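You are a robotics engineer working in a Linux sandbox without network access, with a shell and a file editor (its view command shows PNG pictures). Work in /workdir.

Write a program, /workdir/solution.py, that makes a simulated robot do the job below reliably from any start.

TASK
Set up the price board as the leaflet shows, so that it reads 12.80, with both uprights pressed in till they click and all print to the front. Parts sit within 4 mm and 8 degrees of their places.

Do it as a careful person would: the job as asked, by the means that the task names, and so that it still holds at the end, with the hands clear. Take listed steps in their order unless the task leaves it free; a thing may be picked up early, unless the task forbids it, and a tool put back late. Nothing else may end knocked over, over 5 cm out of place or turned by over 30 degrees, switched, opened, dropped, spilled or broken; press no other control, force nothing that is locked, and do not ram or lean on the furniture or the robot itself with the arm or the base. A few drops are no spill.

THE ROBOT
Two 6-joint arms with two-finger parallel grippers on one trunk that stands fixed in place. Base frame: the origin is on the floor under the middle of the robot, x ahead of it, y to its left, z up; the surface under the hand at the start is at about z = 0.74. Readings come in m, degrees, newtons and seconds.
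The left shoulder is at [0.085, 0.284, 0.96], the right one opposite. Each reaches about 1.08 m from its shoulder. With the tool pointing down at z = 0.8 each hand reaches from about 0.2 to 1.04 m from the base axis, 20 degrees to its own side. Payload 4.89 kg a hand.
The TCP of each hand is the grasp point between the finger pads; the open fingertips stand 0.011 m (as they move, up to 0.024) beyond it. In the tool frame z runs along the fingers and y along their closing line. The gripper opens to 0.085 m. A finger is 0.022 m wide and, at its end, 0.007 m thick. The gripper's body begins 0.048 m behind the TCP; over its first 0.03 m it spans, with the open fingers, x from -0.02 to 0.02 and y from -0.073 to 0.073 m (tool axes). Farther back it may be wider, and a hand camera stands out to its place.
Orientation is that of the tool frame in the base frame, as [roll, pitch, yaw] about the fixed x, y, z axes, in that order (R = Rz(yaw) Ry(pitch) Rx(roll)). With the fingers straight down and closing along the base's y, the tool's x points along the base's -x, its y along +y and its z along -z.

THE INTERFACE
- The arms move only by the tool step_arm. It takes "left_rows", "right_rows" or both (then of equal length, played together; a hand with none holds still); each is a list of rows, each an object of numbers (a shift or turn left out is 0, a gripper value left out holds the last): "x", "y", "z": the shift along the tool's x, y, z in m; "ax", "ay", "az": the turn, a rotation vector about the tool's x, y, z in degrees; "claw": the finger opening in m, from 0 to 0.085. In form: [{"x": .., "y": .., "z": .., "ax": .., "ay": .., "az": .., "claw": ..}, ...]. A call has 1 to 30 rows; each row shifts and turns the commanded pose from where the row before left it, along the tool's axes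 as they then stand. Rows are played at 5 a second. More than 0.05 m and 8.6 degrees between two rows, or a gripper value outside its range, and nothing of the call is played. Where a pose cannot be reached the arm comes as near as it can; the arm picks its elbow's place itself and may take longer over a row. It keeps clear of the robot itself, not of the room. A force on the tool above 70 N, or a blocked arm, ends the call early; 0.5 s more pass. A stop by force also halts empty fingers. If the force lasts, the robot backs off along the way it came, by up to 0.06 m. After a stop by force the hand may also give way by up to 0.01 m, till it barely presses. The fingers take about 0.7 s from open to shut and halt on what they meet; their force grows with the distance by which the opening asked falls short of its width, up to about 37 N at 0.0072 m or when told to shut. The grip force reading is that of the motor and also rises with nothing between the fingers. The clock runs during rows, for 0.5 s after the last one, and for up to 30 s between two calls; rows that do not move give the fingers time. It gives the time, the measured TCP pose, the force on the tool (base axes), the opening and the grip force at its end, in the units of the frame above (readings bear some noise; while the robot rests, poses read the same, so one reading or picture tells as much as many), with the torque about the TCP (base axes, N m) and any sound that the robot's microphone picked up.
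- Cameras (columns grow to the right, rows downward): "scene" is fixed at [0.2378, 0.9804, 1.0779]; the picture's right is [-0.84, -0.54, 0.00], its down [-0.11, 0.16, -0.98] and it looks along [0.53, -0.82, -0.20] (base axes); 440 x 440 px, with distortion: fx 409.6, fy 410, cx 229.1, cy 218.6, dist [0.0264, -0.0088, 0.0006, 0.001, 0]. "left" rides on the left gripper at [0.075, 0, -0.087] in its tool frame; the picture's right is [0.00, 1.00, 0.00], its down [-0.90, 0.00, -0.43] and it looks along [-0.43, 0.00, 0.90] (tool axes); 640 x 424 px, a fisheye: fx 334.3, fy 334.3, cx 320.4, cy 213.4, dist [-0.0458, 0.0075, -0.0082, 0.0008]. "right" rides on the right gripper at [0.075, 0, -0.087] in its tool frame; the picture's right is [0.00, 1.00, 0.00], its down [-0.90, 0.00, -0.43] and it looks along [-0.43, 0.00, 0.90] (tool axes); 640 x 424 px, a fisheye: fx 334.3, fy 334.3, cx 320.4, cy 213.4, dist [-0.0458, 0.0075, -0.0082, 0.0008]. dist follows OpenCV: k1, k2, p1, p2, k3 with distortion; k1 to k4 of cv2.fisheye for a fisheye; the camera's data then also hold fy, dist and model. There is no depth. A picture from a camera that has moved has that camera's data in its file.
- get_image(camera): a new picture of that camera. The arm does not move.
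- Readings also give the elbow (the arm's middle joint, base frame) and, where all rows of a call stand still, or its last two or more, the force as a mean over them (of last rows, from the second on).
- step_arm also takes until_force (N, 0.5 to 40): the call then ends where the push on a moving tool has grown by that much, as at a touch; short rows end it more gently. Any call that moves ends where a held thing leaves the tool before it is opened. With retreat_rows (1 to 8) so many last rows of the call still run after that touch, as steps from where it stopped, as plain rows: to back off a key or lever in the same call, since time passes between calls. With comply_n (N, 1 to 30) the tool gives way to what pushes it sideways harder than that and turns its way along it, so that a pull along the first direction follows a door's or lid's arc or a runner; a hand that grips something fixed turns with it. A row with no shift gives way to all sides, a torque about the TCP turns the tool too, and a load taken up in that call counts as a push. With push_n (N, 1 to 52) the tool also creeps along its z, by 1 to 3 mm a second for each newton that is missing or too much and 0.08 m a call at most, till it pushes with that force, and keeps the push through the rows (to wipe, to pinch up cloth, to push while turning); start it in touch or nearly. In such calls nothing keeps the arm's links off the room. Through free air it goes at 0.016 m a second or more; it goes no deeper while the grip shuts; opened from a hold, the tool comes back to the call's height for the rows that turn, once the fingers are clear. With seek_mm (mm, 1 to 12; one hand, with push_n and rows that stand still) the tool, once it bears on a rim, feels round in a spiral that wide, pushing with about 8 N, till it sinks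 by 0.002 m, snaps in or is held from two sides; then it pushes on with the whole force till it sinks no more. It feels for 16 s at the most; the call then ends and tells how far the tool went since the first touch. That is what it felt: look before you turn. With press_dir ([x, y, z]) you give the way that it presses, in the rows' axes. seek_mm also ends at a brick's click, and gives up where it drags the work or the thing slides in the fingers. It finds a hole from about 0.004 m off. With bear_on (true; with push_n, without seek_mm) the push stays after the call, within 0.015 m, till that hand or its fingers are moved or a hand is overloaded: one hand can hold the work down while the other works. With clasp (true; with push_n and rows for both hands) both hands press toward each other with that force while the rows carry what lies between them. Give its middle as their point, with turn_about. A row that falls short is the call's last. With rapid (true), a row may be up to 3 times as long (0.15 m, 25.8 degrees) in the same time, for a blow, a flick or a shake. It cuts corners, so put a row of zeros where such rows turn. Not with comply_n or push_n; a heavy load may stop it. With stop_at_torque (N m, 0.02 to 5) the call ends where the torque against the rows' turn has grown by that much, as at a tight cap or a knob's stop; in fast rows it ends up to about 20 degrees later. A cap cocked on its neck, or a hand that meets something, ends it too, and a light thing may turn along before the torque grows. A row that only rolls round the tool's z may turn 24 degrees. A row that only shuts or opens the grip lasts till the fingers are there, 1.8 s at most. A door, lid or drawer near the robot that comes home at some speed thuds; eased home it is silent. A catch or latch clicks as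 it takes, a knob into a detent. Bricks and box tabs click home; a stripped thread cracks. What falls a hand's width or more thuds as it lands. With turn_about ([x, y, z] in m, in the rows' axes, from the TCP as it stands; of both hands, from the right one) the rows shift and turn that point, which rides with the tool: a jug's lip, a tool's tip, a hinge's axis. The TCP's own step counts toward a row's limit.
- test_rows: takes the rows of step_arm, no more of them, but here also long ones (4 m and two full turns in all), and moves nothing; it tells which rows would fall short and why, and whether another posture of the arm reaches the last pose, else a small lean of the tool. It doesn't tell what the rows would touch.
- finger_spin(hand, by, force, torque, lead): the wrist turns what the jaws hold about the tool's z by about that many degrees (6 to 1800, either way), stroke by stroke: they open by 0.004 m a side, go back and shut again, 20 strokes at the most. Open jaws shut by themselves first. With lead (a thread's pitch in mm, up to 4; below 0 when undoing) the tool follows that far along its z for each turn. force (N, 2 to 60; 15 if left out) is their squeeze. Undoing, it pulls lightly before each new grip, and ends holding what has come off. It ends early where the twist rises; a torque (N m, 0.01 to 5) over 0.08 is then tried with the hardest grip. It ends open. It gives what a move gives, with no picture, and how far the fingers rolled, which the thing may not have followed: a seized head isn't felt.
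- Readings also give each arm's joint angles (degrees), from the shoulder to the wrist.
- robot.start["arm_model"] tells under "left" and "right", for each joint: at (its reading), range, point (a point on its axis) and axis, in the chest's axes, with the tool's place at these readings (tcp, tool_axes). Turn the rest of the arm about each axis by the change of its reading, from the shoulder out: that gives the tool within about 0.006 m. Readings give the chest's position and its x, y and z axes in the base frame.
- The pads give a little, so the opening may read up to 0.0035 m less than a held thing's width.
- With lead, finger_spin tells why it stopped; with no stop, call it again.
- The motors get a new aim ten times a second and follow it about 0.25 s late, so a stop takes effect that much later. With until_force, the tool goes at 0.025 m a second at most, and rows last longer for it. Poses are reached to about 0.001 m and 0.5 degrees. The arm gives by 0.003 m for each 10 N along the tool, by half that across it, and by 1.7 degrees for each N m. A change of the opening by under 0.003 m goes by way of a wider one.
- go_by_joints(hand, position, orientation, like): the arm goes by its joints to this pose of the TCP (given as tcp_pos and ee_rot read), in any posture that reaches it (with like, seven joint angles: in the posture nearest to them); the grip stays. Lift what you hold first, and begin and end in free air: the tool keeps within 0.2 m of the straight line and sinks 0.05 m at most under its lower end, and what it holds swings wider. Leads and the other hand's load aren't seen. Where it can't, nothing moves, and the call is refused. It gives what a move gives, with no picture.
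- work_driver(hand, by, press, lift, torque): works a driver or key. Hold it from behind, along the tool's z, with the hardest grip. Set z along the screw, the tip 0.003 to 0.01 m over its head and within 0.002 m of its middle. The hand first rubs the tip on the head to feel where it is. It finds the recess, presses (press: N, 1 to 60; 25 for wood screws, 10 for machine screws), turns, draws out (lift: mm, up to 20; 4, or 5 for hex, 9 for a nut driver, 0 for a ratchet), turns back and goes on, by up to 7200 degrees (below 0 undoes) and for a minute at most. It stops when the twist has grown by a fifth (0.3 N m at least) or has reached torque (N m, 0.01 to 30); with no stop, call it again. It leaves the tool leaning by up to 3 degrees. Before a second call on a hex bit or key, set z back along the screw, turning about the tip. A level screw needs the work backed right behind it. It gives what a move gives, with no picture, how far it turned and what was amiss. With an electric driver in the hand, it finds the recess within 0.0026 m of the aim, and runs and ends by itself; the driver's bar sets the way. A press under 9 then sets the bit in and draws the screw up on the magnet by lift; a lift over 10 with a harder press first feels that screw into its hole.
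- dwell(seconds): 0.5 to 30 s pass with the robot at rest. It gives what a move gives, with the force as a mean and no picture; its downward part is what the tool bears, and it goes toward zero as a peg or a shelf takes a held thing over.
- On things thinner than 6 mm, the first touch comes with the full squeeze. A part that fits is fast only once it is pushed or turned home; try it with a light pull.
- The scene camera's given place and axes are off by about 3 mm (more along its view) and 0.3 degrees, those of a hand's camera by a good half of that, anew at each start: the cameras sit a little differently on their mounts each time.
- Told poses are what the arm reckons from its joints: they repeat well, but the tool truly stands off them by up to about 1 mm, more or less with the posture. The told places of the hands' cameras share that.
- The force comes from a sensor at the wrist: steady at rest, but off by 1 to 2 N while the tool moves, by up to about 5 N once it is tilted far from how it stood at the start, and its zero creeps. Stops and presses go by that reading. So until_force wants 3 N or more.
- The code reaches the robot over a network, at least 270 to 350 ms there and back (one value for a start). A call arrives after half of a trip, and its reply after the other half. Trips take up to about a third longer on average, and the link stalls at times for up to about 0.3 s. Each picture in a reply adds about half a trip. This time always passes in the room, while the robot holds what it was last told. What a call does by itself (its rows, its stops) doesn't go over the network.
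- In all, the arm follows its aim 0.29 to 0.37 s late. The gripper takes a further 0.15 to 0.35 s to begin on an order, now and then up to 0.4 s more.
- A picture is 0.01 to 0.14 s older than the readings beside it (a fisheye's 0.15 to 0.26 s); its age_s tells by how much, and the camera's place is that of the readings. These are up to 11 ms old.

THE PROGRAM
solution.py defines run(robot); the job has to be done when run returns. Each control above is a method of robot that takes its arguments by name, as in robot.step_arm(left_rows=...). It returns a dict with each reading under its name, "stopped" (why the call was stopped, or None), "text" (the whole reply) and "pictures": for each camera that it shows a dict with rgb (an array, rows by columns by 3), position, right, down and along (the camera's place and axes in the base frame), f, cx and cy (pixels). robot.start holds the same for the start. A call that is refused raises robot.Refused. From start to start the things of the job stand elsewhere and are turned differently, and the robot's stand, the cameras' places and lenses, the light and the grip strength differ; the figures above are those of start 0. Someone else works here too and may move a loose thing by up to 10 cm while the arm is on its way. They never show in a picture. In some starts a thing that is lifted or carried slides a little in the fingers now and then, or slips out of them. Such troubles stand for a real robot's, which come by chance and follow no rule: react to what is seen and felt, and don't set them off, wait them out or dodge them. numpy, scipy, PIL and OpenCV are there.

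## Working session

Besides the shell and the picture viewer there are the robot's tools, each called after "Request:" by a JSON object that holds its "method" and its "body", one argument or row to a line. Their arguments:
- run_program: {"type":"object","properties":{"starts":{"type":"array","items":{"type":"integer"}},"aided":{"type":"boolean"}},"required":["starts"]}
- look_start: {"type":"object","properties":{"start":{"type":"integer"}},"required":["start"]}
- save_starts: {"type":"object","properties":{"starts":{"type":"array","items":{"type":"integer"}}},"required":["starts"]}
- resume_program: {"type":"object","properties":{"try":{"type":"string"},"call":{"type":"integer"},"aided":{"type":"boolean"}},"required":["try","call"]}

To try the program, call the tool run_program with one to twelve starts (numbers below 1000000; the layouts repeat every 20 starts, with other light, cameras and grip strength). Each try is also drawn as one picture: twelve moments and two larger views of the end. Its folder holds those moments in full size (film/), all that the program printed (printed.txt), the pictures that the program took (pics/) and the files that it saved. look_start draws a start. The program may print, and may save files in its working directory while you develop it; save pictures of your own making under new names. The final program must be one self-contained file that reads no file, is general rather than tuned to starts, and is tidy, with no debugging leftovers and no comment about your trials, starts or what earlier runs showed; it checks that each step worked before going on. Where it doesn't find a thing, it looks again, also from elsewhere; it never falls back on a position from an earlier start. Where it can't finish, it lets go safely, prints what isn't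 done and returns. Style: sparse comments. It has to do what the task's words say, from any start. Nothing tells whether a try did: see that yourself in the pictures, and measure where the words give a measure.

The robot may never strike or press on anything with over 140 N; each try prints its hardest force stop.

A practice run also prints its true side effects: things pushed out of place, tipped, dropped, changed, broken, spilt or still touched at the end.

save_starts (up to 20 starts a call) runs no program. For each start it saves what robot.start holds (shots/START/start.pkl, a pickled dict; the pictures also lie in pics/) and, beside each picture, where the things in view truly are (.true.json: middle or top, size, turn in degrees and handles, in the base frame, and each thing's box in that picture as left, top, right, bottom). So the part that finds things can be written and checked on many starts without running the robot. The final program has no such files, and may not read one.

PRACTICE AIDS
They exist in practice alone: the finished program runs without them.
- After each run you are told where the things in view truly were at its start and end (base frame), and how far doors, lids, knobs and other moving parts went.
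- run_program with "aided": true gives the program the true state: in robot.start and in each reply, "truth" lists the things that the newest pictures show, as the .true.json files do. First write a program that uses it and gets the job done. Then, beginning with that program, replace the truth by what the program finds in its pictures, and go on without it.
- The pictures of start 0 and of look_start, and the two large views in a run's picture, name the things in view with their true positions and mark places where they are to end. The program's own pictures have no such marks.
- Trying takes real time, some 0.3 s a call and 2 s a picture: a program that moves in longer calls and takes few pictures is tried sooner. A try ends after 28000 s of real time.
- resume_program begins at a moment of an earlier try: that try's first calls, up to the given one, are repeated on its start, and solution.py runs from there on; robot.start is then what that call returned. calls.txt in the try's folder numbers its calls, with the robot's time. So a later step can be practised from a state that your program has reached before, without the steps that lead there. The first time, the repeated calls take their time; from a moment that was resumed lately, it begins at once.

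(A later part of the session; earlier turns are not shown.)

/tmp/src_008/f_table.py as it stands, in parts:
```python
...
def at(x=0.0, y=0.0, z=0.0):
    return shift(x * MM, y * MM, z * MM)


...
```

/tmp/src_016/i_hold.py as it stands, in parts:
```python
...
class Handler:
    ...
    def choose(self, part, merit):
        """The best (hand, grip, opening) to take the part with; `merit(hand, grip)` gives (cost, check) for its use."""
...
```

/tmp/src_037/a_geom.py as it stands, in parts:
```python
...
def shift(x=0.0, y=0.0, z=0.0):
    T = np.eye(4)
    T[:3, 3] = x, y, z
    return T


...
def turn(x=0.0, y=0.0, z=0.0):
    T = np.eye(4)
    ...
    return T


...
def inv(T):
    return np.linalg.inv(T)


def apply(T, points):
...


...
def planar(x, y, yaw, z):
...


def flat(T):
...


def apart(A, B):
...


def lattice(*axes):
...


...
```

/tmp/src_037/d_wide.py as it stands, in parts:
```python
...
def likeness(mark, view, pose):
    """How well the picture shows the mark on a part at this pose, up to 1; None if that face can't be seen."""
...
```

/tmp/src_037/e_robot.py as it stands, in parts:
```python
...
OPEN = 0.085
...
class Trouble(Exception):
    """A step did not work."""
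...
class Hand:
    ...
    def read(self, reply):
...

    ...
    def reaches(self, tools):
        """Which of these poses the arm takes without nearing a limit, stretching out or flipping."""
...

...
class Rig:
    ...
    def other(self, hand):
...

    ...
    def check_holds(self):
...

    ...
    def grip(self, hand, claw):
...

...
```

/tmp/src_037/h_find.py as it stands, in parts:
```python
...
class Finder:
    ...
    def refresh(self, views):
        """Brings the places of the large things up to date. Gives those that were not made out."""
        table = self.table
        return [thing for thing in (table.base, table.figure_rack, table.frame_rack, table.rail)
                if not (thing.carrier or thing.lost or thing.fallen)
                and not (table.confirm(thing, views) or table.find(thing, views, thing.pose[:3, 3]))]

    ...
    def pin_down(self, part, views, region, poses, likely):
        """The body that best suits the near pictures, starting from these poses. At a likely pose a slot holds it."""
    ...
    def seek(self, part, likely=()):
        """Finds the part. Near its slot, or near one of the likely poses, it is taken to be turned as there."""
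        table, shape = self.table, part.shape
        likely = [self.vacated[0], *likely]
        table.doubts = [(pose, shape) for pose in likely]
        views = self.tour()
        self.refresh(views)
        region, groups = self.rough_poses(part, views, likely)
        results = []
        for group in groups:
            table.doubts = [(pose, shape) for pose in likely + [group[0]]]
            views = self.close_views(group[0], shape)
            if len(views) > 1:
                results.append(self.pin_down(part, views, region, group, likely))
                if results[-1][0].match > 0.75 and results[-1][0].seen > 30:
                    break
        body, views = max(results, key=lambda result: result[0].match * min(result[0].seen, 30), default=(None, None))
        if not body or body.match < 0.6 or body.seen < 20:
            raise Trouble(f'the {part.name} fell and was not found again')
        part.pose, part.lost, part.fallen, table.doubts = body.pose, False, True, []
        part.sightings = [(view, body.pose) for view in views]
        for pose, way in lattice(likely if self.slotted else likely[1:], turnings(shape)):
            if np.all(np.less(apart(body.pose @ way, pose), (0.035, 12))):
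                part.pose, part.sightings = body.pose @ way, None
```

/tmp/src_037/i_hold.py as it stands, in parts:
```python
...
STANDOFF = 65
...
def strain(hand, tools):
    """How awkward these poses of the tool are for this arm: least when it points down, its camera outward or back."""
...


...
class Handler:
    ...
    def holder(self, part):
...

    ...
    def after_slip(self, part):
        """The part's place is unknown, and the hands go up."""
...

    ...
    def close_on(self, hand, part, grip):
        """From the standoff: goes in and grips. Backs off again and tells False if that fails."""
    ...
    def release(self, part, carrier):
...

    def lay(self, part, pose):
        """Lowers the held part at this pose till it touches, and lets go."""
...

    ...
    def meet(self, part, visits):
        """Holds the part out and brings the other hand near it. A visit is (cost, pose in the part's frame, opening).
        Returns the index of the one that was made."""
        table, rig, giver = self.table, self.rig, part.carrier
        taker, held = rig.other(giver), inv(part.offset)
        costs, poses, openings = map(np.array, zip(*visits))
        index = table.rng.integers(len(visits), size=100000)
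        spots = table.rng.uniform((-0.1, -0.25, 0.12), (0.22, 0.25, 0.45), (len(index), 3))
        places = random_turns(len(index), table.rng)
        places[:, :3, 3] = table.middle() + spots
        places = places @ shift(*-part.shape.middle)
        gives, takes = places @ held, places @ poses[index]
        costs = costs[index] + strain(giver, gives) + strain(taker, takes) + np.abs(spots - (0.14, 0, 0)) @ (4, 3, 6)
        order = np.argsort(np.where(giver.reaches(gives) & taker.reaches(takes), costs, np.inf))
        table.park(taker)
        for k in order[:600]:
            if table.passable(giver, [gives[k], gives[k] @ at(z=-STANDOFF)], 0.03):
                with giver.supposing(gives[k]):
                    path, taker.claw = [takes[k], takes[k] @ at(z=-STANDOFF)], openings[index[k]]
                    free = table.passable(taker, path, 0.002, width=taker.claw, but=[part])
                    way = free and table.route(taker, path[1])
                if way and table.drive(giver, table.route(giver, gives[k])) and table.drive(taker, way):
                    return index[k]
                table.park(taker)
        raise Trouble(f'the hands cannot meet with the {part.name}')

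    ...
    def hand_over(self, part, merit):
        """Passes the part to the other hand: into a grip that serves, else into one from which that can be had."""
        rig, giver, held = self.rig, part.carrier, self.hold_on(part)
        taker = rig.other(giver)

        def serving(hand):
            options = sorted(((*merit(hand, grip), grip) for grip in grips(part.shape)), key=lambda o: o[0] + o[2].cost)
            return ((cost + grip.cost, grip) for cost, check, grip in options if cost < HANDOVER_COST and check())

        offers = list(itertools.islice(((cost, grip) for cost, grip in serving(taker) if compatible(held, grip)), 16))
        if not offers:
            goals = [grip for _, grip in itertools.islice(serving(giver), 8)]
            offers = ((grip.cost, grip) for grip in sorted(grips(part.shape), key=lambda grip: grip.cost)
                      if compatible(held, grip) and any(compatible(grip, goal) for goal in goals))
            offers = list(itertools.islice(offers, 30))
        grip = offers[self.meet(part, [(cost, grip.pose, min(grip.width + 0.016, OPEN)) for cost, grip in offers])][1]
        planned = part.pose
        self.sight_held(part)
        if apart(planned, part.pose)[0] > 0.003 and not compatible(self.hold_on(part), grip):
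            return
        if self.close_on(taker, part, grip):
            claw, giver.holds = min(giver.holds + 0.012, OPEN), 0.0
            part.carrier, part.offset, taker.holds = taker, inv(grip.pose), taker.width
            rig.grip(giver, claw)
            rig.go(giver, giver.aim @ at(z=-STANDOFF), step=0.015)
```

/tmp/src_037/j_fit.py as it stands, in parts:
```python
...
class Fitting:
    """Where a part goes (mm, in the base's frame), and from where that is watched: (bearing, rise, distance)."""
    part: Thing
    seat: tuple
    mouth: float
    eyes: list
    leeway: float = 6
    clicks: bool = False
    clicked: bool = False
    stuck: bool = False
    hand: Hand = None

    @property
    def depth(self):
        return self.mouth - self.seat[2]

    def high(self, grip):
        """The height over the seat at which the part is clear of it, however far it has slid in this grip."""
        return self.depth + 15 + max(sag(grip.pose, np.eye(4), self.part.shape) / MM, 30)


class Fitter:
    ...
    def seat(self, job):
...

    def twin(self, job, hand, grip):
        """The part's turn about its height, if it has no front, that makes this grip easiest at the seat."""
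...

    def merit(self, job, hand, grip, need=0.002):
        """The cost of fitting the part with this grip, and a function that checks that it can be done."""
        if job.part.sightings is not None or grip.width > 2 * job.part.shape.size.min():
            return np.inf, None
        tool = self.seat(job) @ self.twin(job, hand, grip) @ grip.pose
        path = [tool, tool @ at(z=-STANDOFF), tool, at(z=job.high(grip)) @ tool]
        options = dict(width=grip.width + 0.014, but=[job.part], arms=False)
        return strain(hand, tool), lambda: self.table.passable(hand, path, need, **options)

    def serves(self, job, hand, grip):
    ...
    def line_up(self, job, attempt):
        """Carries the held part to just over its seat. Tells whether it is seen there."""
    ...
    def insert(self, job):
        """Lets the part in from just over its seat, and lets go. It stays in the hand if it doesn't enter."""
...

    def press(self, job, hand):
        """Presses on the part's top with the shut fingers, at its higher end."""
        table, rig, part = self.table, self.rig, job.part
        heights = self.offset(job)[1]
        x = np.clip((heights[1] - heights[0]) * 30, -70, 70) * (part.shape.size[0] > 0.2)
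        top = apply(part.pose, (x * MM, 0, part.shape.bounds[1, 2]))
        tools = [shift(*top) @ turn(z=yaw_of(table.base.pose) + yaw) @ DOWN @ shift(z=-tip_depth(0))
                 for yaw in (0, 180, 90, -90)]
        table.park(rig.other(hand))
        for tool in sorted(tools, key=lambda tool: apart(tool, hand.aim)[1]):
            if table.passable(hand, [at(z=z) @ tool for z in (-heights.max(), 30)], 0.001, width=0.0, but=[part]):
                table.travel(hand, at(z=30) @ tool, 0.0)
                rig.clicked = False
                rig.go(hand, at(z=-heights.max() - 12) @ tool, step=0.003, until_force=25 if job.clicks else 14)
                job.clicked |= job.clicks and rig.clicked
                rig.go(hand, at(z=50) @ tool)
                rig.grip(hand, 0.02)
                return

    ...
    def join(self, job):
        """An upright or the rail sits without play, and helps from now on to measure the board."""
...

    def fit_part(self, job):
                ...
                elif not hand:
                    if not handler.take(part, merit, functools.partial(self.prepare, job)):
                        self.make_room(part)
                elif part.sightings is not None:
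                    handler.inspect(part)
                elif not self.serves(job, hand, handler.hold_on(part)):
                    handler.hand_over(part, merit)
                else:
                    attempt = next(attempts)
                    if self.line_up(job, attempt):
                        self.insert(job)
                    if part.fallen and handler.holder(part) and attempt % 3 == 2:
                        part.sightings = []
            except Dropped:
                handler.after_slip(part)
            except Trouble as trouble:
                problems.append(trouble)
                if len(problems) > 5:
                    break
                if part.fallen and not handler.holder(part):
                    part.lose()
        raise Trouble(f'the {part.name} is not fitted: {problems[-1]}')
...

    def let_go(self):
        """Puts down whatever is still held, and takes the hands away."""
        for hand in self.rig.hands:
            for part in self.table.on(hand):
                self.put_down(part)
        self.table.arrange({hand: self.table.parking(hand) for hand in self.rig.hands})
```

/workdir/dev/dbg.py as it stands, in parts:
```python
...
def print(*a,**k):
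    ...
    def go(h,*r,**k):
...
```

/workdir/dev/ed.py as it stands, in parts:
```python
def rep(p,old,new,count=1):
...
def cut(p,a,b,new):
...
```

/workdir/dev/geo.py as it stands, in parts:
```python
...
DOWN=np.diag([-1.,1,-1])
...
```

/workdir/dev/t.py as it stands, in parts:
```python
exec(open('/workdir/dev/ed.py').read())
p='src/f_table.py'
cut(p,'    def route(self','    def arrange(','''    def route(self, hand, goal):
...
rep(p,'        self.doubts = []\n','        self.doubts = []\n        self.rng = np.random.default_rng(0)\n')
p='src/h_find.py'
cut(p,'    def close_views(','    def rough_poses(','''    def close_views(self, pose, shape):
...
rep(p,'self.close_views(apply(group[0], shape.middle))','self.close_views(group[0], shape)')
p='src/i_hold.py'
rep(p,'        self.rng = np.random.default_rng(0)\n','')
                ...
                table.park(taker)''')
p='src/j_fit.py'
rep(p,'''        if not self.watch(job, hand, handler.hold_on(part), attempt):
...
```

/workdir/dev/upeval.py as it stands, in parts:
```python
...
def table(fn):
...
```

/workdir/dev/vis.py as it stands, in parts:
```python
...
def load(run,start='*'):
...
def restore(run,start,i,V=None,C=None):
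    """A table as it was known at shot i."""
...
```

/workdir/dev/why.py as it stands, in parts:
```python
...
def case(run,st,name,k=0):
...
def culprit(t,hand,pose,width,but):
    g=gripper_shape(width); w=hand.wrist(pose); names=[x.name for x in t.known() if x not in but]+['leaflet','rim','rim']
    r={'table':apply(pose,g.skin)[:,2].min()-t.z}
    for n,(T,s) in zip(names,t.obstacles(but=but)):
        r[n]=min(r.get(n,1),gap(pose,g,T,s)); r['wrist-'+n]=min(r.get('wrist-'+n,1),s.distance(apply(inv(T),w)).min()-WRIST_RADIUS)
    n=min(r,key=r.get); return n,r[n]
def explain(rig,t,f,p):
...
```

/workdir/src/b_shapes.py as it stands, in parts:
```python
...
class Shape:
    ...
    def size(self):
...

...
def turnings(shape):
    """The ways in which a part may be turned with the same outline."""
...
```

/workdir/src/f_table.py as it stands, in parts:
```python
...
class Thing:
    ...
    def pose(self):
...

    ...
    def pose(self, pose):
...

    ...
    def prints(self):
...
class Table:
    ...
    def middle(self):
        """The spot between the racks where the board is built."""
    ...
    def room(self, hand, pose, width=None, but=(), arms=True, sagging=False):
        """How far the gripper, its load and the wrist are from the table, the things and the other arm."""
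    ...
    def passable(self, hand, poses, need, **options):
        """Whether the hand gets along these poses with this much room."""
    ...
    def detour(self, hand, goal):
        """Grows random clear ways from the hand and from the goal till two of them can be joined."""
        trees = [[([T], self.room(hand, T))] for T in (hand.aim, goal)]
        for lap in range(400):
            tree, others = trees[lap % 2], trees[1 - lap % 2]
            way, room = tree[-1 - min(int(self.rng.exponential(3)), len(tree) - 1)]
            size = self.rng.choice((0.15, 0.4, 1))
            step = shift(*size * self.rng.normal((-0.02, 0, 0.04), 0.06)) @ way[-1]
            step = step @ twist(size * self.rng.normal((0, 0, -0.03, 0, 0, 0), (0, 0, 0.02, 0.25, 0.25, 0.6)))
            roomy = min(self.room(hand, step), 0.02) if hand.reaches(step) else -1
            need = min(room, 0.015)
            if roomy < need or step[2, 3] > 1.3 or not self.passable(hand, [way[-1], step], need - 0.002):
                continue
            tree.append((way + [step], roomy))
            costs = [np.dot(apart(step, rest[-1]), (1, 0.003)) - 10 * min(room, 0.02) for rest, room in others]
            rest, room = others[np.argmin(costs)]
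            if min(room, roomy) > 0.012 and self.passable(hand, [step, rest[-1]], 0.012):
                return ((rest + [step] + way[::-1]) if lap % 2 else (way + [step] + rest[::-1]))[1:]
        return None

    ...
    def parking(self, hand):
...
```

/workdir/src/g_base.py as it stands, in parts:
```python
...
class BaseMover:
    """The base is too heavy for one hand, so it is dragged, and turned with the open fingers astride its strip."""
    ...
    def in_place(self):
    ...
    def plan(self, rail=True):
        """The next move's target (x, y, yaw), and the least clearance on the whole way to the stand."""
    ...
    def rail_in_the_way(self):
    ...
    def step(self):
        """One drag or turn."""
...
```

```bash
cd /workdir && export OMP_NUM_THREADS=1 OPENBLAS_NUM_THREADS=1 && python3 - <<'E'
exec(open('dev/ed.py').read())
# closed fingers must be clear too; grips that failed are refused
rep('src/j_fit.py',"""        if job.part.sightings is not None or grip.width > 2 * job.part.shape.size.min():
            return np.inf, None
        tool = self.seat(job) @ self.twin(job, hand, grip) @ grip.pose
        path = [tool, tool @ at(z=-STANDOFF), tool, at(z=job.high(grip)) @ tool]
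        options = dict(width=grip.width + 0.014, but=[job.part], arms=False)
        return strain(hand, tool), lambda: self.table.passable(hand, path, need, **options)
""","""        failed = any(np.all(np.less(apart(grip.pose, pose), (0.01, 10))) for pose in job.failed_grips)
        if failed or job.part.sightings is not None or grip.width > 2 * job.part.shape.size.min():
            return np.inf, None
        tool = self.seat(job) @ self.twin(job, hand, grip) @ grip.pose
        ways = (([tool, tool @ at(z=-STANDOFF)], 0.014), ([tool, at(z=job.high(grip)) @ tool], -0.004))
        return strain(hand, tool), lambda: all(
            self.table.passable(hand, path, need, width=max(grip.width + more, 0), but=[job.part], arms=False)
            for path, more in ways)
""")
rep('src/j_fit.py',"""    hand: Hand = None
""","""    hand: Hand = None
    failed_grips: tuple = ()
""")
rep('src/j_fit.py',"""                    attempt = next(attempts)
                    if self.line_up(job, attempt):
                        self.insert(job)
                    if part.fallen and handler.holder(part) and attempt % 3 == 2:
                        part.sightings = []
""","""                    self.try_fitting(job, next(attempts))
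""")
rep('src/j_fit.py',"""    def press(self, job, hand):""","""    def try_fitting(self, job, attempt):
        \"\"\"If it fails again and again, the part is looked at anew, and then gripped another way.\"\"\"
        part = job.part
        if self.line_up(job, attempt):
            self.insert(job)
        if self.handler.holder(part) and attempt % 3 == 2 and part.fallen:
            part.sightings = []
        if self.handler.holder(part) and attempt % 5 == 4:
            job.failed_grips += (inv(part.offset),)

    def press(self, job, hand):""")
cut('src/j_fit.py',"        table = self.table\n        for x, yaw in lattice((0.18, 0.12, 0.24, -0.12)","    def let_go(",'''        table, hand = self.table, part.carrier
        for lean, y, x, yaw in lattice((0, -25), (0, 0.1, 0.2), (0.18, 0.12, 0.24, -0.12), (0, 90, -90, 180)):
            tool = shift(*table.middle() + (x, y * hand.side, 0)) @ turn(y=lean) @ turn(z=yaw) @ DOWN
            tool = shift(z=table.z - apply(tool @ part.offset, part.shape.skin)[:, 2].min()) @ tool
            try:
                if table.passable(hand, [tool, at(z=50) @ tool], -0.001, arms=False):
                    return self.handler.lay(part, tool @ part.offset)
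            except Dropped:
                return self.handler.after_slip(part)
            except Trouble:
                continue
        self.rig.go(hand, shift(z=table.z - hand.aim[2, 3]) @ hand.aim, step=0.005, until_force=6)
        self.handler.release(part, None)

''')
# hand-over: the taker may pull the part out of a weak grip
rep('src/i_hold.py',"""        if self.close_on(taker, part, grip):
            claw, giver.holds = min(giver.holds + 0.012, OPEN), 0.0
            part.carrier, part.offset, taker.holds = taker, inv(grip.pose), taker.width
            rig.grip(giver, claw)
            rig.go(giver, giver.aim @ at(z=-STANDOFF), step=0.015)
""","""        width, giver.holds = giver.holds, 0.0
        if self.close_on(taker, part, grip):
            part.carrier, part.offset, taker.holds = taker, inv(grip.pose), taker.width
            rig.grip(giver, min(width + 0.012, OPEN))
            rig.go(giver, giver.aim @ at(z=-STANDOFF), step=0.015)
        else:
            giver.holds = width
            rig.check_holds()
""")
# detours keep a load over the table
rep('src/f_table.py',"""        trees = [[([T], self.room(hand, T))] for T in (hand.aim, goal)]
""","""        trees = [[([T], self.room(hand, T))] for T in (hand.aim, goal)]
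        front = min(hand.aim[0, 3], goal[0, 3], self.edge + 0.12) - 0.01 if hand.holds else 0
""")
rep('src/f_table.py',"""            roomy = min(self.room(hand, step), 0.02) if hand.reaches(step) else -1
""","""            step[0, 3] = max(step[0, 3], front)
            roomy = min(self.room(hand, step), 0.02) if hand.reaches(step) else -1
""")
rep('src/i_hold.py',"table.rng.uniform((-0.1, -0.25, 0.12), (0.22, 0.25, 0.45), (len(index), 3))","table.rng.uniform((-0.07, -0.25, 0.12), (0.22, 0.25, 0.45), (len(index), 3))")
# choice among the finds
rep('src/h_find.py',"""                results.append(self.pin_down(part, views, region, group, likely))
                if results[-1][0].match > 0.75 and results[-1][0].seen > 30:
                    break
        body, views = max(results, key=lambda result: result[0].match * min(result[0].seen, 30), default=(None, None))
        if not body or body.match < 0.6 or body.seen < 20:
            raise Trouble(f'the {part.name} fell and was not found again')
""","""                body, views = self.pin_down(part, views, region, group, likely)
                printed = any((likeness(mark, view, body.pose @ way) or 0) > 0.6
                              for mark, view, way in lattice(part.prints(), views, turnings(shape)))
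                if body.match > 0.6 and body.seen >= (12 if printed else 20):
                    change = np.clip(region(body.pose[None])[0], -0.5, 1)
                    results.append((body.match * body.seen * (1 + change + printed), body, views))
                if body.match > 0.75 and body.seen > max(30, 450 * shape.size.max()):
                    break
        if not results:
            raise Trouble(f'the {part.name} fell and was not found again')
        _, body, views = max(results, key=lambda result: result[0])
""")
E
awk 'length>120' src/*.py; cat dev/geo.py | head -30; cat dev/fake.py | head -50
```

```text
import numpy as np, cv2, pickle, json, sys
from scipy.spatial.transform import Rotation as Rot
sys.path.insert(0,'/workdir/dev')
from mont import mont, lab
def rpy(a): return Rot.from_euler('xyz', a, degrees=True).as_matrix()
def Rz(d): return rpy([0,0,d])
def Ry(d): return rpy([0,d,0])
def Rx(d): return rpy([d,0,0])
DOWN=np.diag([-1.,1,-1])
def proj(p,P):
    C=np.array([p['right'],p['down'],p['along']]); 
    Q=(np.asarray(P,float)-p['position'])@C.T
    r=np.hypot(Q[...,0],Q[...,1])+1e-12; th=np.arctan2(r,Q[...,2]); k=p['dist']; t2=th*th
    d=th*(1+t2*(k[0]+t2*(k[1]+t2*(k[2]+t2*k[3]))))
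    return np.stack([p['cx']+p['f']*d*Q[...,0]/r,p['cy']+p['fy']*d*Q[...,1]/r],-1)
def ortho(p,O,u,v,ur,vr,res):
    us=np.arange(ur[0],ur[1],res); vs=np.arange(vr[1],vr[0],-res)
    U,V=np.meshgrid(us,vs)
    P=np.asarray(O)+U[...,None]*np.asarray(u)+V[...,None]*np.asarray(v)
    m=proj(p,P).astype(np.float32)
    return cv2.remap(p['rgb'][:,:,::-1].copy(),m[...,0],m[...,1],cv2.INTER_CUBIC)
def grid(im,ur,vr,res,step=0.01,g=1.0):
    im=np.clip((im/255.)**g*255,0,255).astype(np.uint8).copy()
    for u in np.arange(np.ceil(ur[0]/step),ur[1]/step)*step:
        x=int(round((u-ur[0])/res)); cv2.line(im,(x,0),(x,8),(0,255,0)); cv2.putText(im,'%d'%round(u*1000),(x-10,20),0,0.35,(0,255,0))
    for v in np.arange(np.ceil(vr[0]/step),vr[1]/step)*step:
        y=int(round((vr[1]-v)/res)); cv2.line(im,(0,y),(8,y),(0,255,0)); cv2.putText(im,'%d'%round(v*1000),(10,y+4),0,0.35,(0,255,0))
    return im
def truth(s):
    th={}
# kinematic stand-in for the robot: planning checks without running the simulator
exec(open('/workdir/dev/vis.py').read())
import time
class FakeRobot:
    def __init__(s,n): s.start=pickle.load(open(f'/workdir/shots/{n%20}/start.pkl','rb'))
def world(n):
    rig=Rig(FakeRobot(n)); t=Table(rig); tr=truth(n)
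    t.base.pose=tpose(tr['price board base'][0]); t.figure_rack.pose=tpose(tr['figure rack'][0]); t.rail.pose=tpose(tr['top rail'][0])
    if 'frame rack' in tr: t.frame_rack.pose=tpose(tr['frame rack'][0])
    else:
        P=tpose(tr['name panel'][0])@at(0,-30,-8) if 'name panel' in tr else tpose(tr['offer panel'][0])@at(0,45,-8); t.frame_rack.pose=P
    t.edge=min(t.figure_rack.pose[0,3],t.frame_rack.pose[0,3])-0.2
    def play(paths,**o):
        for h,p in paths.items():
            if np.isnan(h.posture(np.array(p))[0]).any() or h.posture(np.array(p))[0][:,2].min()<3: raise Exception('unreachable')
            h.pose=h.aim=p[-1]; h.width=h.claw
            rig.rows=getattr(rig,'rows',0)+len(p)
    rig.play=play; rig.look=lambda h:None; t.confirm=lambda *a:True
    return rig,t
```

```bash
cd /workdir && export OMP_NUM_THREADS=1 OPENBLAS_NUM_THREADS=1 && python3 - <<'E'
exec(open('dev/ed.py').read())
rep('src/i_hold.py',"""        taker, held = rig.other(giver), inv(part.offset)
        costs, poses""","""        taker, held = rig.other(giver), inv(part.offset)
        if not visits:
            raise Trouble(f'the other hand cannot get at the {part.name}')
        costs, poses""")
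E
cat > dev/bp.py <<'E'
exec(open('dev/vis.py').read())
R={0:(33,200),1:(33,201),2:(36,222),3:(36,223),4:(34,204),5:(37,205),6:(36,226),7:(36,227),8:(36,228),9:(36,229),10:(33,210),11:(36,231),12:(36,232),13:(33,213),14:(33,214),15:(36,235),16:(33,216),17:(33,217),18:(33,218),19:(36,239)}
for k,(run,start) in R.items():
    V=load(run,start); n=next(i for i in range(len(V)) if V.S[i]['edge'] is not None and V.S[i]['things'][3][1] is not None)
    out=[]
    for leaf in (0,1):
        rig,t,V=restore(run,start,n,V); m=BaseMover(t); seq=[]
        for h in rig.hands: h.pose=h.aim=t.parking(h)
        if not leaf:
            oo=m.obstacles; m.obstacles=lambda rail=True:[o for o in oo(rail) if o[1][0]!=0.21]
        for _ in range(8):
            if m.in_place(): break
            if m.rail_in_the_way():
                seq.append('RAIL'); t.rail.pose=t.frame_rack.pose@at(0,-108,8); continue
            g,c=m.plan(); now=flat(t.base.pose); turning=abs(g[2]-now[2])>1
            part=g+(0,0,np.sign(g[2]-now[2])*8*turning)
            ch=m.choose(list((m.fork_grips if turning else m.drag_grips)(part)),part) if leaf else True
            seq.append('%d,%d,%d(%d)%s'%(g[0]*1000,g[1]*1000,g[2],c*1000,'' if ch else '!')); t.base.pose=planar(*g,t.z)
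        out.append(' '.join(seq))
    print(k,out[1],'' if out[0]==out[1] else '   WAS '+out[0],flush=True)
E
timeout 550 python3 dev/bp.py
```

```text
0 670,45,158(30) 670,45,270(30) 
1 764,-13,-90(27) 698,-10,-89(35) 
2 744,58,173(27) 744,58,270(34) 
3 740,32,-140(33) 740,32,-90(33) 
4 770,55,168(20) 770,55,270(20) 660,65,-90(20) 
5 660,43,-176(22) 660,43,-90(26) 
6 RAIL 746,-5,-10(23) 746,-5,-90(23) 
7 RAIL 692,0,7(25) 692,0,-90(25) 
8 746,94,-81(31) 746,94,-90(36) 
9 670,40,149(20) 670,40,270(20) 
10 797,86,-90(24) 704,89,-89(33) 
11 674,-15,-90(42) 
12 660,-16,150(30) 660,-16,270(30) 
13 667,-108,-176(32) 667,-108,-90(32) 
14 660,98,-169(30) 660,98,-90(30) 
15 748,-53,164(44) 748,-53,270(44) 
16 668,47,1(29) 668,47,-90(29) 
17 790,41,270(26) 750,45,-90(41) 
18 780,-108,270(26) 660,-114,-90(34) 
19 691,-10,1(29) 691,-10,-90(29) 
```

```bash
cd /workdir && export OMP_NUM_THREADS=1 OPENBLAS_NUM_THREADS=1 && sed -i "s/+\['leaflet','rim','rim'\]/+['rim','rim','leaflet']/" dev/why.py && timeout 550 python3 - <<'E'
exec(open('dev/why.py').read())
for run,st,name,k in ((37,205,'name',0),(37,212,'star',0),(34,214,'offer',0),(34,205,'upright',1),(34,202,'star',0),(37,219,'unit',1)):
    rig,t,f,p,V,no=case(run,st,name,k); print(run,st,'base',flat(t.base.pose)); t0=time.time(); explain(rig,t,f,p); print(' %.0fs'%(time.time()-t0),flush=True)
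E
```

```text
37 205 base [  0.66   0.05 -91.45]
name panel [818.67 158.98 744.29] 168 {('left', 'wrist-upright'): 72, ('left', 'ok'): 40, ('left', 'leaflet'): 10, ('left', 'follow'): 2, ('right', 'ok'): 4, ('right', 'wrist-upright'): 40}
 slides [[-15.0, 2.0], [-8.0, -75.0], [-3.0, -30.0], [-19.0, -164.0], [3.0, 30.0], [-13.0, -119.0]]
   [-15.   2.] {'ok': 44, 'leaflet': 44, 'wrist-upright': 91, 'reach': 180, 'wrist-leaflet': 2, 'wrist-tile 2': 3, 'wrist-star': 18, 'wrist-tile 4': 11, 'wrist-tile 1': 4, 'wrist-tile 8': 2, 'wrist-tile 0': 1}
   [ -8. -75.] {'reach': 120, 'ok': 74, 'leaflet': 76, 'wrist-upright': 47, 'star': 36, 'wrist-leaflet': 10, 'wrist-tile 4': 18, 'rim': 2, 'wrist-tile 7': 4, 'wrist-tile 2': 3, 'figure rack': 1, 'table': 3, 'wrist-tile 1': 2, 'wrist-figure rack': 4}
   [ -3. -30.] {'reach': 110, 'ok': 85, 'leaflet': 65, 'wrist-upright': 53, 'star': 39, 'wrist-leaflet': 13, 'wrist-tile 4': 18, 'wrist-tile 7': 4, 'rim': 1, 'figure rack': 2, 'table': 3, 'wrist-tile 2': 3, 'wrist-tile 1': 1, 'wrist-figure rack': 3}
 15s
37 212 base [  0.66  -0.02 -90.5 ]
star [820.84  34.02 743.25] 87 {('left', 'ok'): 8, ('left', 'wrist-top rail'): 33, ('left', 'follow'): 5, ('left', 'offer panel'): 2, ('left', 'wrist-tile 4'): 1, ('right', 'wrist-top rail'): 34, ('right', 'offer panel'): 1, ('right', 'ok'): 2, ('right', 'upright'): 1}
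 slides [[15.0, 0.0], [60.0, 2.0], [4.0, -120.0], [-3.0, 90.0], [-4.0, 135.0], [-1.0, 45.0], [5.0, -165.0], [2.0, -75.0], [1.0, -30.0], [-45.0, -1.0]]
   [15.  0.] {'wrist-top rail': 67, 'name panel': 54, 'upright': 48, 'ok': 48, 'top rail': 18, 'reach': 104, 'offer panel': 8, 'base': 5, 'wrist-upright': 1, 'table': 14, 'wrist-tile 7': 11, 'wrist-tile 4': 12, 'wrist-tile 1': 3, 'wrist-offer panel': 3, 'wrist-figure rack': 3, 'wrist-tile 2': 1}
   [60.  2.] {'wrist-top rail': 60, 'name panel': 54, 'upright': 49, 'ok': 37, 'top rail': 11, 'reach': 135, 'offer panel': 8, 'base': 3, 'wrist-upright': 3, 'table': 15, 'wrist-tile 7': 7, 'wrist-tile 4': 4, 'wrist-tile 1': 4, 'wrist-offer panel': 4, 'wrist-tile 2': 2, 'wrist-figure rack': 4}
   [   4. -120.] {'wrist-top rail': 96, 'ok': 57, 'reach': 142, 'upright': 27, 'offer panel': 3, 'name panel': 18, 'wrist-upright': 1, 'base': 2, 'rim': 2, 'wrist-tile 4': 15, 'table': 6, 'wrist-offer panel': 7, 'wrist-leaflet': 3, 'wrist-tile 7': 4, 'leaflet': 1, 'wrist-name panel': 4, 'wrist-tile 1': 8, 'wrist-figure rack': 2, 'wrist-base': 2}
 15s
34 214 base [  0.67   0.11 -90.98]
offer panel [667.26  89.11 757.15] 0 {}
 slides [[-6.0, -75.0], [-10.0, -120.0], [-14.0, -164.0], [-3.0, -30.0]]
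   [ -6. -75.] {'reach': 26, 'upright': 144, 'name panel': 78, 'base': 33, 'tile 1': 56, 'tile 4': 19, 'tile 2': 26, 'tile 8': 6, 'wrist-upright': 9, 'wrist-leaflet': 1, 'table': 2}
   [ -10. -120.] {'reach': 23, 'upright': 146, 'name panel': 75, 'base': 28, 'tile 2': 32, 'tile 1': 49, 'tile 4': 26, 'wrist-upright': 7, 'tile 8': 2, 'figure rack': 4, 'rim': 2, 'wrist-leaflet': 4, 'table': 2}
   [ -14. -164.] {'reach': 31, 'upright': 140, 'name panel': 84, 'base': 26, 'tile 1': 53, 'tile 2': 27, 'tile 8': 6, 'tile 4': 21, 'wrist-upright': 8, 'wrist-leaflet': 2, 'table': 1, 'figure rack': 1}
 15s
34 205 base [  0.66   0.04 -90.97]
upright [532.05 133.33 747.71] 0 {}
 slides [[-19.0, -23.0], [9.0, 12.0]]
   [-19. -23.] {'tile 4': 137, 'rim': 53, 'figure rack': 65, 'tile 1': 46, 'reach': 24, 'star': 17, 'base': 15, 'tile 2': 13, 'tile 7': 15, 'table': 15}
   [ 9. 12.] {'ok': 284, 'reach': 27, 'tile 8': 13, 'tile 0': 9, 'wrist-upright': 8, 'tile 2': 4, 'table': 53, 'base': 2}
 6s
34 202 base [  0.76   0.05 -91.85]
star [871.4   72.74 742.2 ] 65 {('left', 'wrist-top rail'): 40, ('left', 'follow'): 6, ('left', 'name panel'): 1, ('right', 'wrist-top rail'): 18}
 slides [[26.0, 117.0], [16.0, 73.0], [-19.0, -88.0], [-10.0, -44.0], [29.0, -6.0], [6.0, 29.0], [-15.0, 3.0], [73.0, -16.0], [117.0, -26.0], [161.0, -35.0]]
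   [ 26. 117.] {'name panel': 67, 'wrist-top rail': 36, 'reach': 218, 'top rail': 21, 'offer panel': 5, 'upright': 22, 'ok': 8, 'table': 4, 'base': 2, 'unit tile': 9, 'wrist-tile 0': 1, 'tile 0': 1, 'wrist-rim': 3, 'wrist-tile 8': 2, 'tile 1': 1}
   [16. 73.] {'name panel': 70, 'wrist-top rail': 26, 'reach': 217, 'top rail': 15, 'offer panel': 5, 'upright': 31, 'ok': 5, 'base': 5, 'table': 5, 'tile 0': 6, 'wrist-unit tile': 1, 'unit tile': 6, 'tile 2': 1, 'wrist-tile 0': 4, 'wrist-rim': 2, 'wrist-tile 8': 1}
   [-19. -88.] {'reach': 167, 'wrist-top rail': 49, 'name panel': 35, 'upright': 53, 'ok': 24, 'top rail': 15, 'offer panel': 7, 'base': 5, 'table': 11, 'rim': 1, 'figure rack': 2, 'wrist-tile 7': 18, 'wrist-upright': 1, 'tile 2': 3, 'tile 8': 3, 'wrist-tile 1': 2, 'wrist-base': 1, 'tile 0': 1, 'wrist-figure rack': 2}
 17s
37 219 base [  0.7   -0.   -89.24]
unit tile [882.56 -76.69 736.69] 0 {}
 slides [[-68.0, 33.0], [13.0, 27.0], [-33.0, -68.0], [33.0, 68.0], [-27.0, 13.0], [-13.0, -27.0], [27.0, -13.0], [52.0, 108.0], [72.0, 149.0], [68.0, -33.0], [108.0, -52.0], [149.0, -72.0]]
   [-68.  33.] {'reach': 229, 'table': 94, 'wrist-upright': 45, 'frame rack': 1, 'wrist-offer panel': 25, 'wrist-base': 2, 'wrist-frame rack': 4}
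   [13. 27.] {'table': 144, 'reach': 179, 'wrist-upright': 30, 'base': 27, 'name panel': 3, 'upright': 5, 'rim': 1, 'wrist-top rail': 9, 'wrist-rim': 2}
   [-33. -68.] {'table': 158, 'reach': 187, 'wrist-upright': 25, 'wrist-offer panel': 9, 'wrist-base': 18, 'base': 1, 'wrist-rim': 2}
 4s
```

```bash
cd /workdir && python3 - <<'E'
exec(open('dev/ed.py').read())
rep('src/h_find.py',"""        part.pose, part.lost, part.fallen, table.doubts = body.pose, False, True, []
        part.sightings = [(view, body.pose) for view in views]
        for pose, way in lattice(likely if self.slotted else likely[1:], turnings(shape)):
            if np.all(np.less(apart(body.pose @ way, pose), (0.035, 12))):
                part.pose, part.sightings = body.pose @ way, None
""","""        found = shift(z=max(table.z - apply(body.pose, shape.skin)[:, 2].min(), 0)) @ body.pose
        part.pose, part.lost, part.fallen, table.doubts = found, False, True, []
        part.sightings = [(view, body.pose) for view in views]
        for pose, way in lattice(likely if self.slotted else likely[1:], turnings(shape)):
            if np.all(np.less(apart(found @ way, pose), (0.035, 12))):
                part.pose, part.sightings = found @ way, None
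""")
E
awk 'length>120' src/*.py; ./mk.sh e7; python3 -m pyflakes solution.py 2>/dev/null | head; python3 -c "import ast;ast.parse(open('solution.py').read())"
```

```text
(no output)
```

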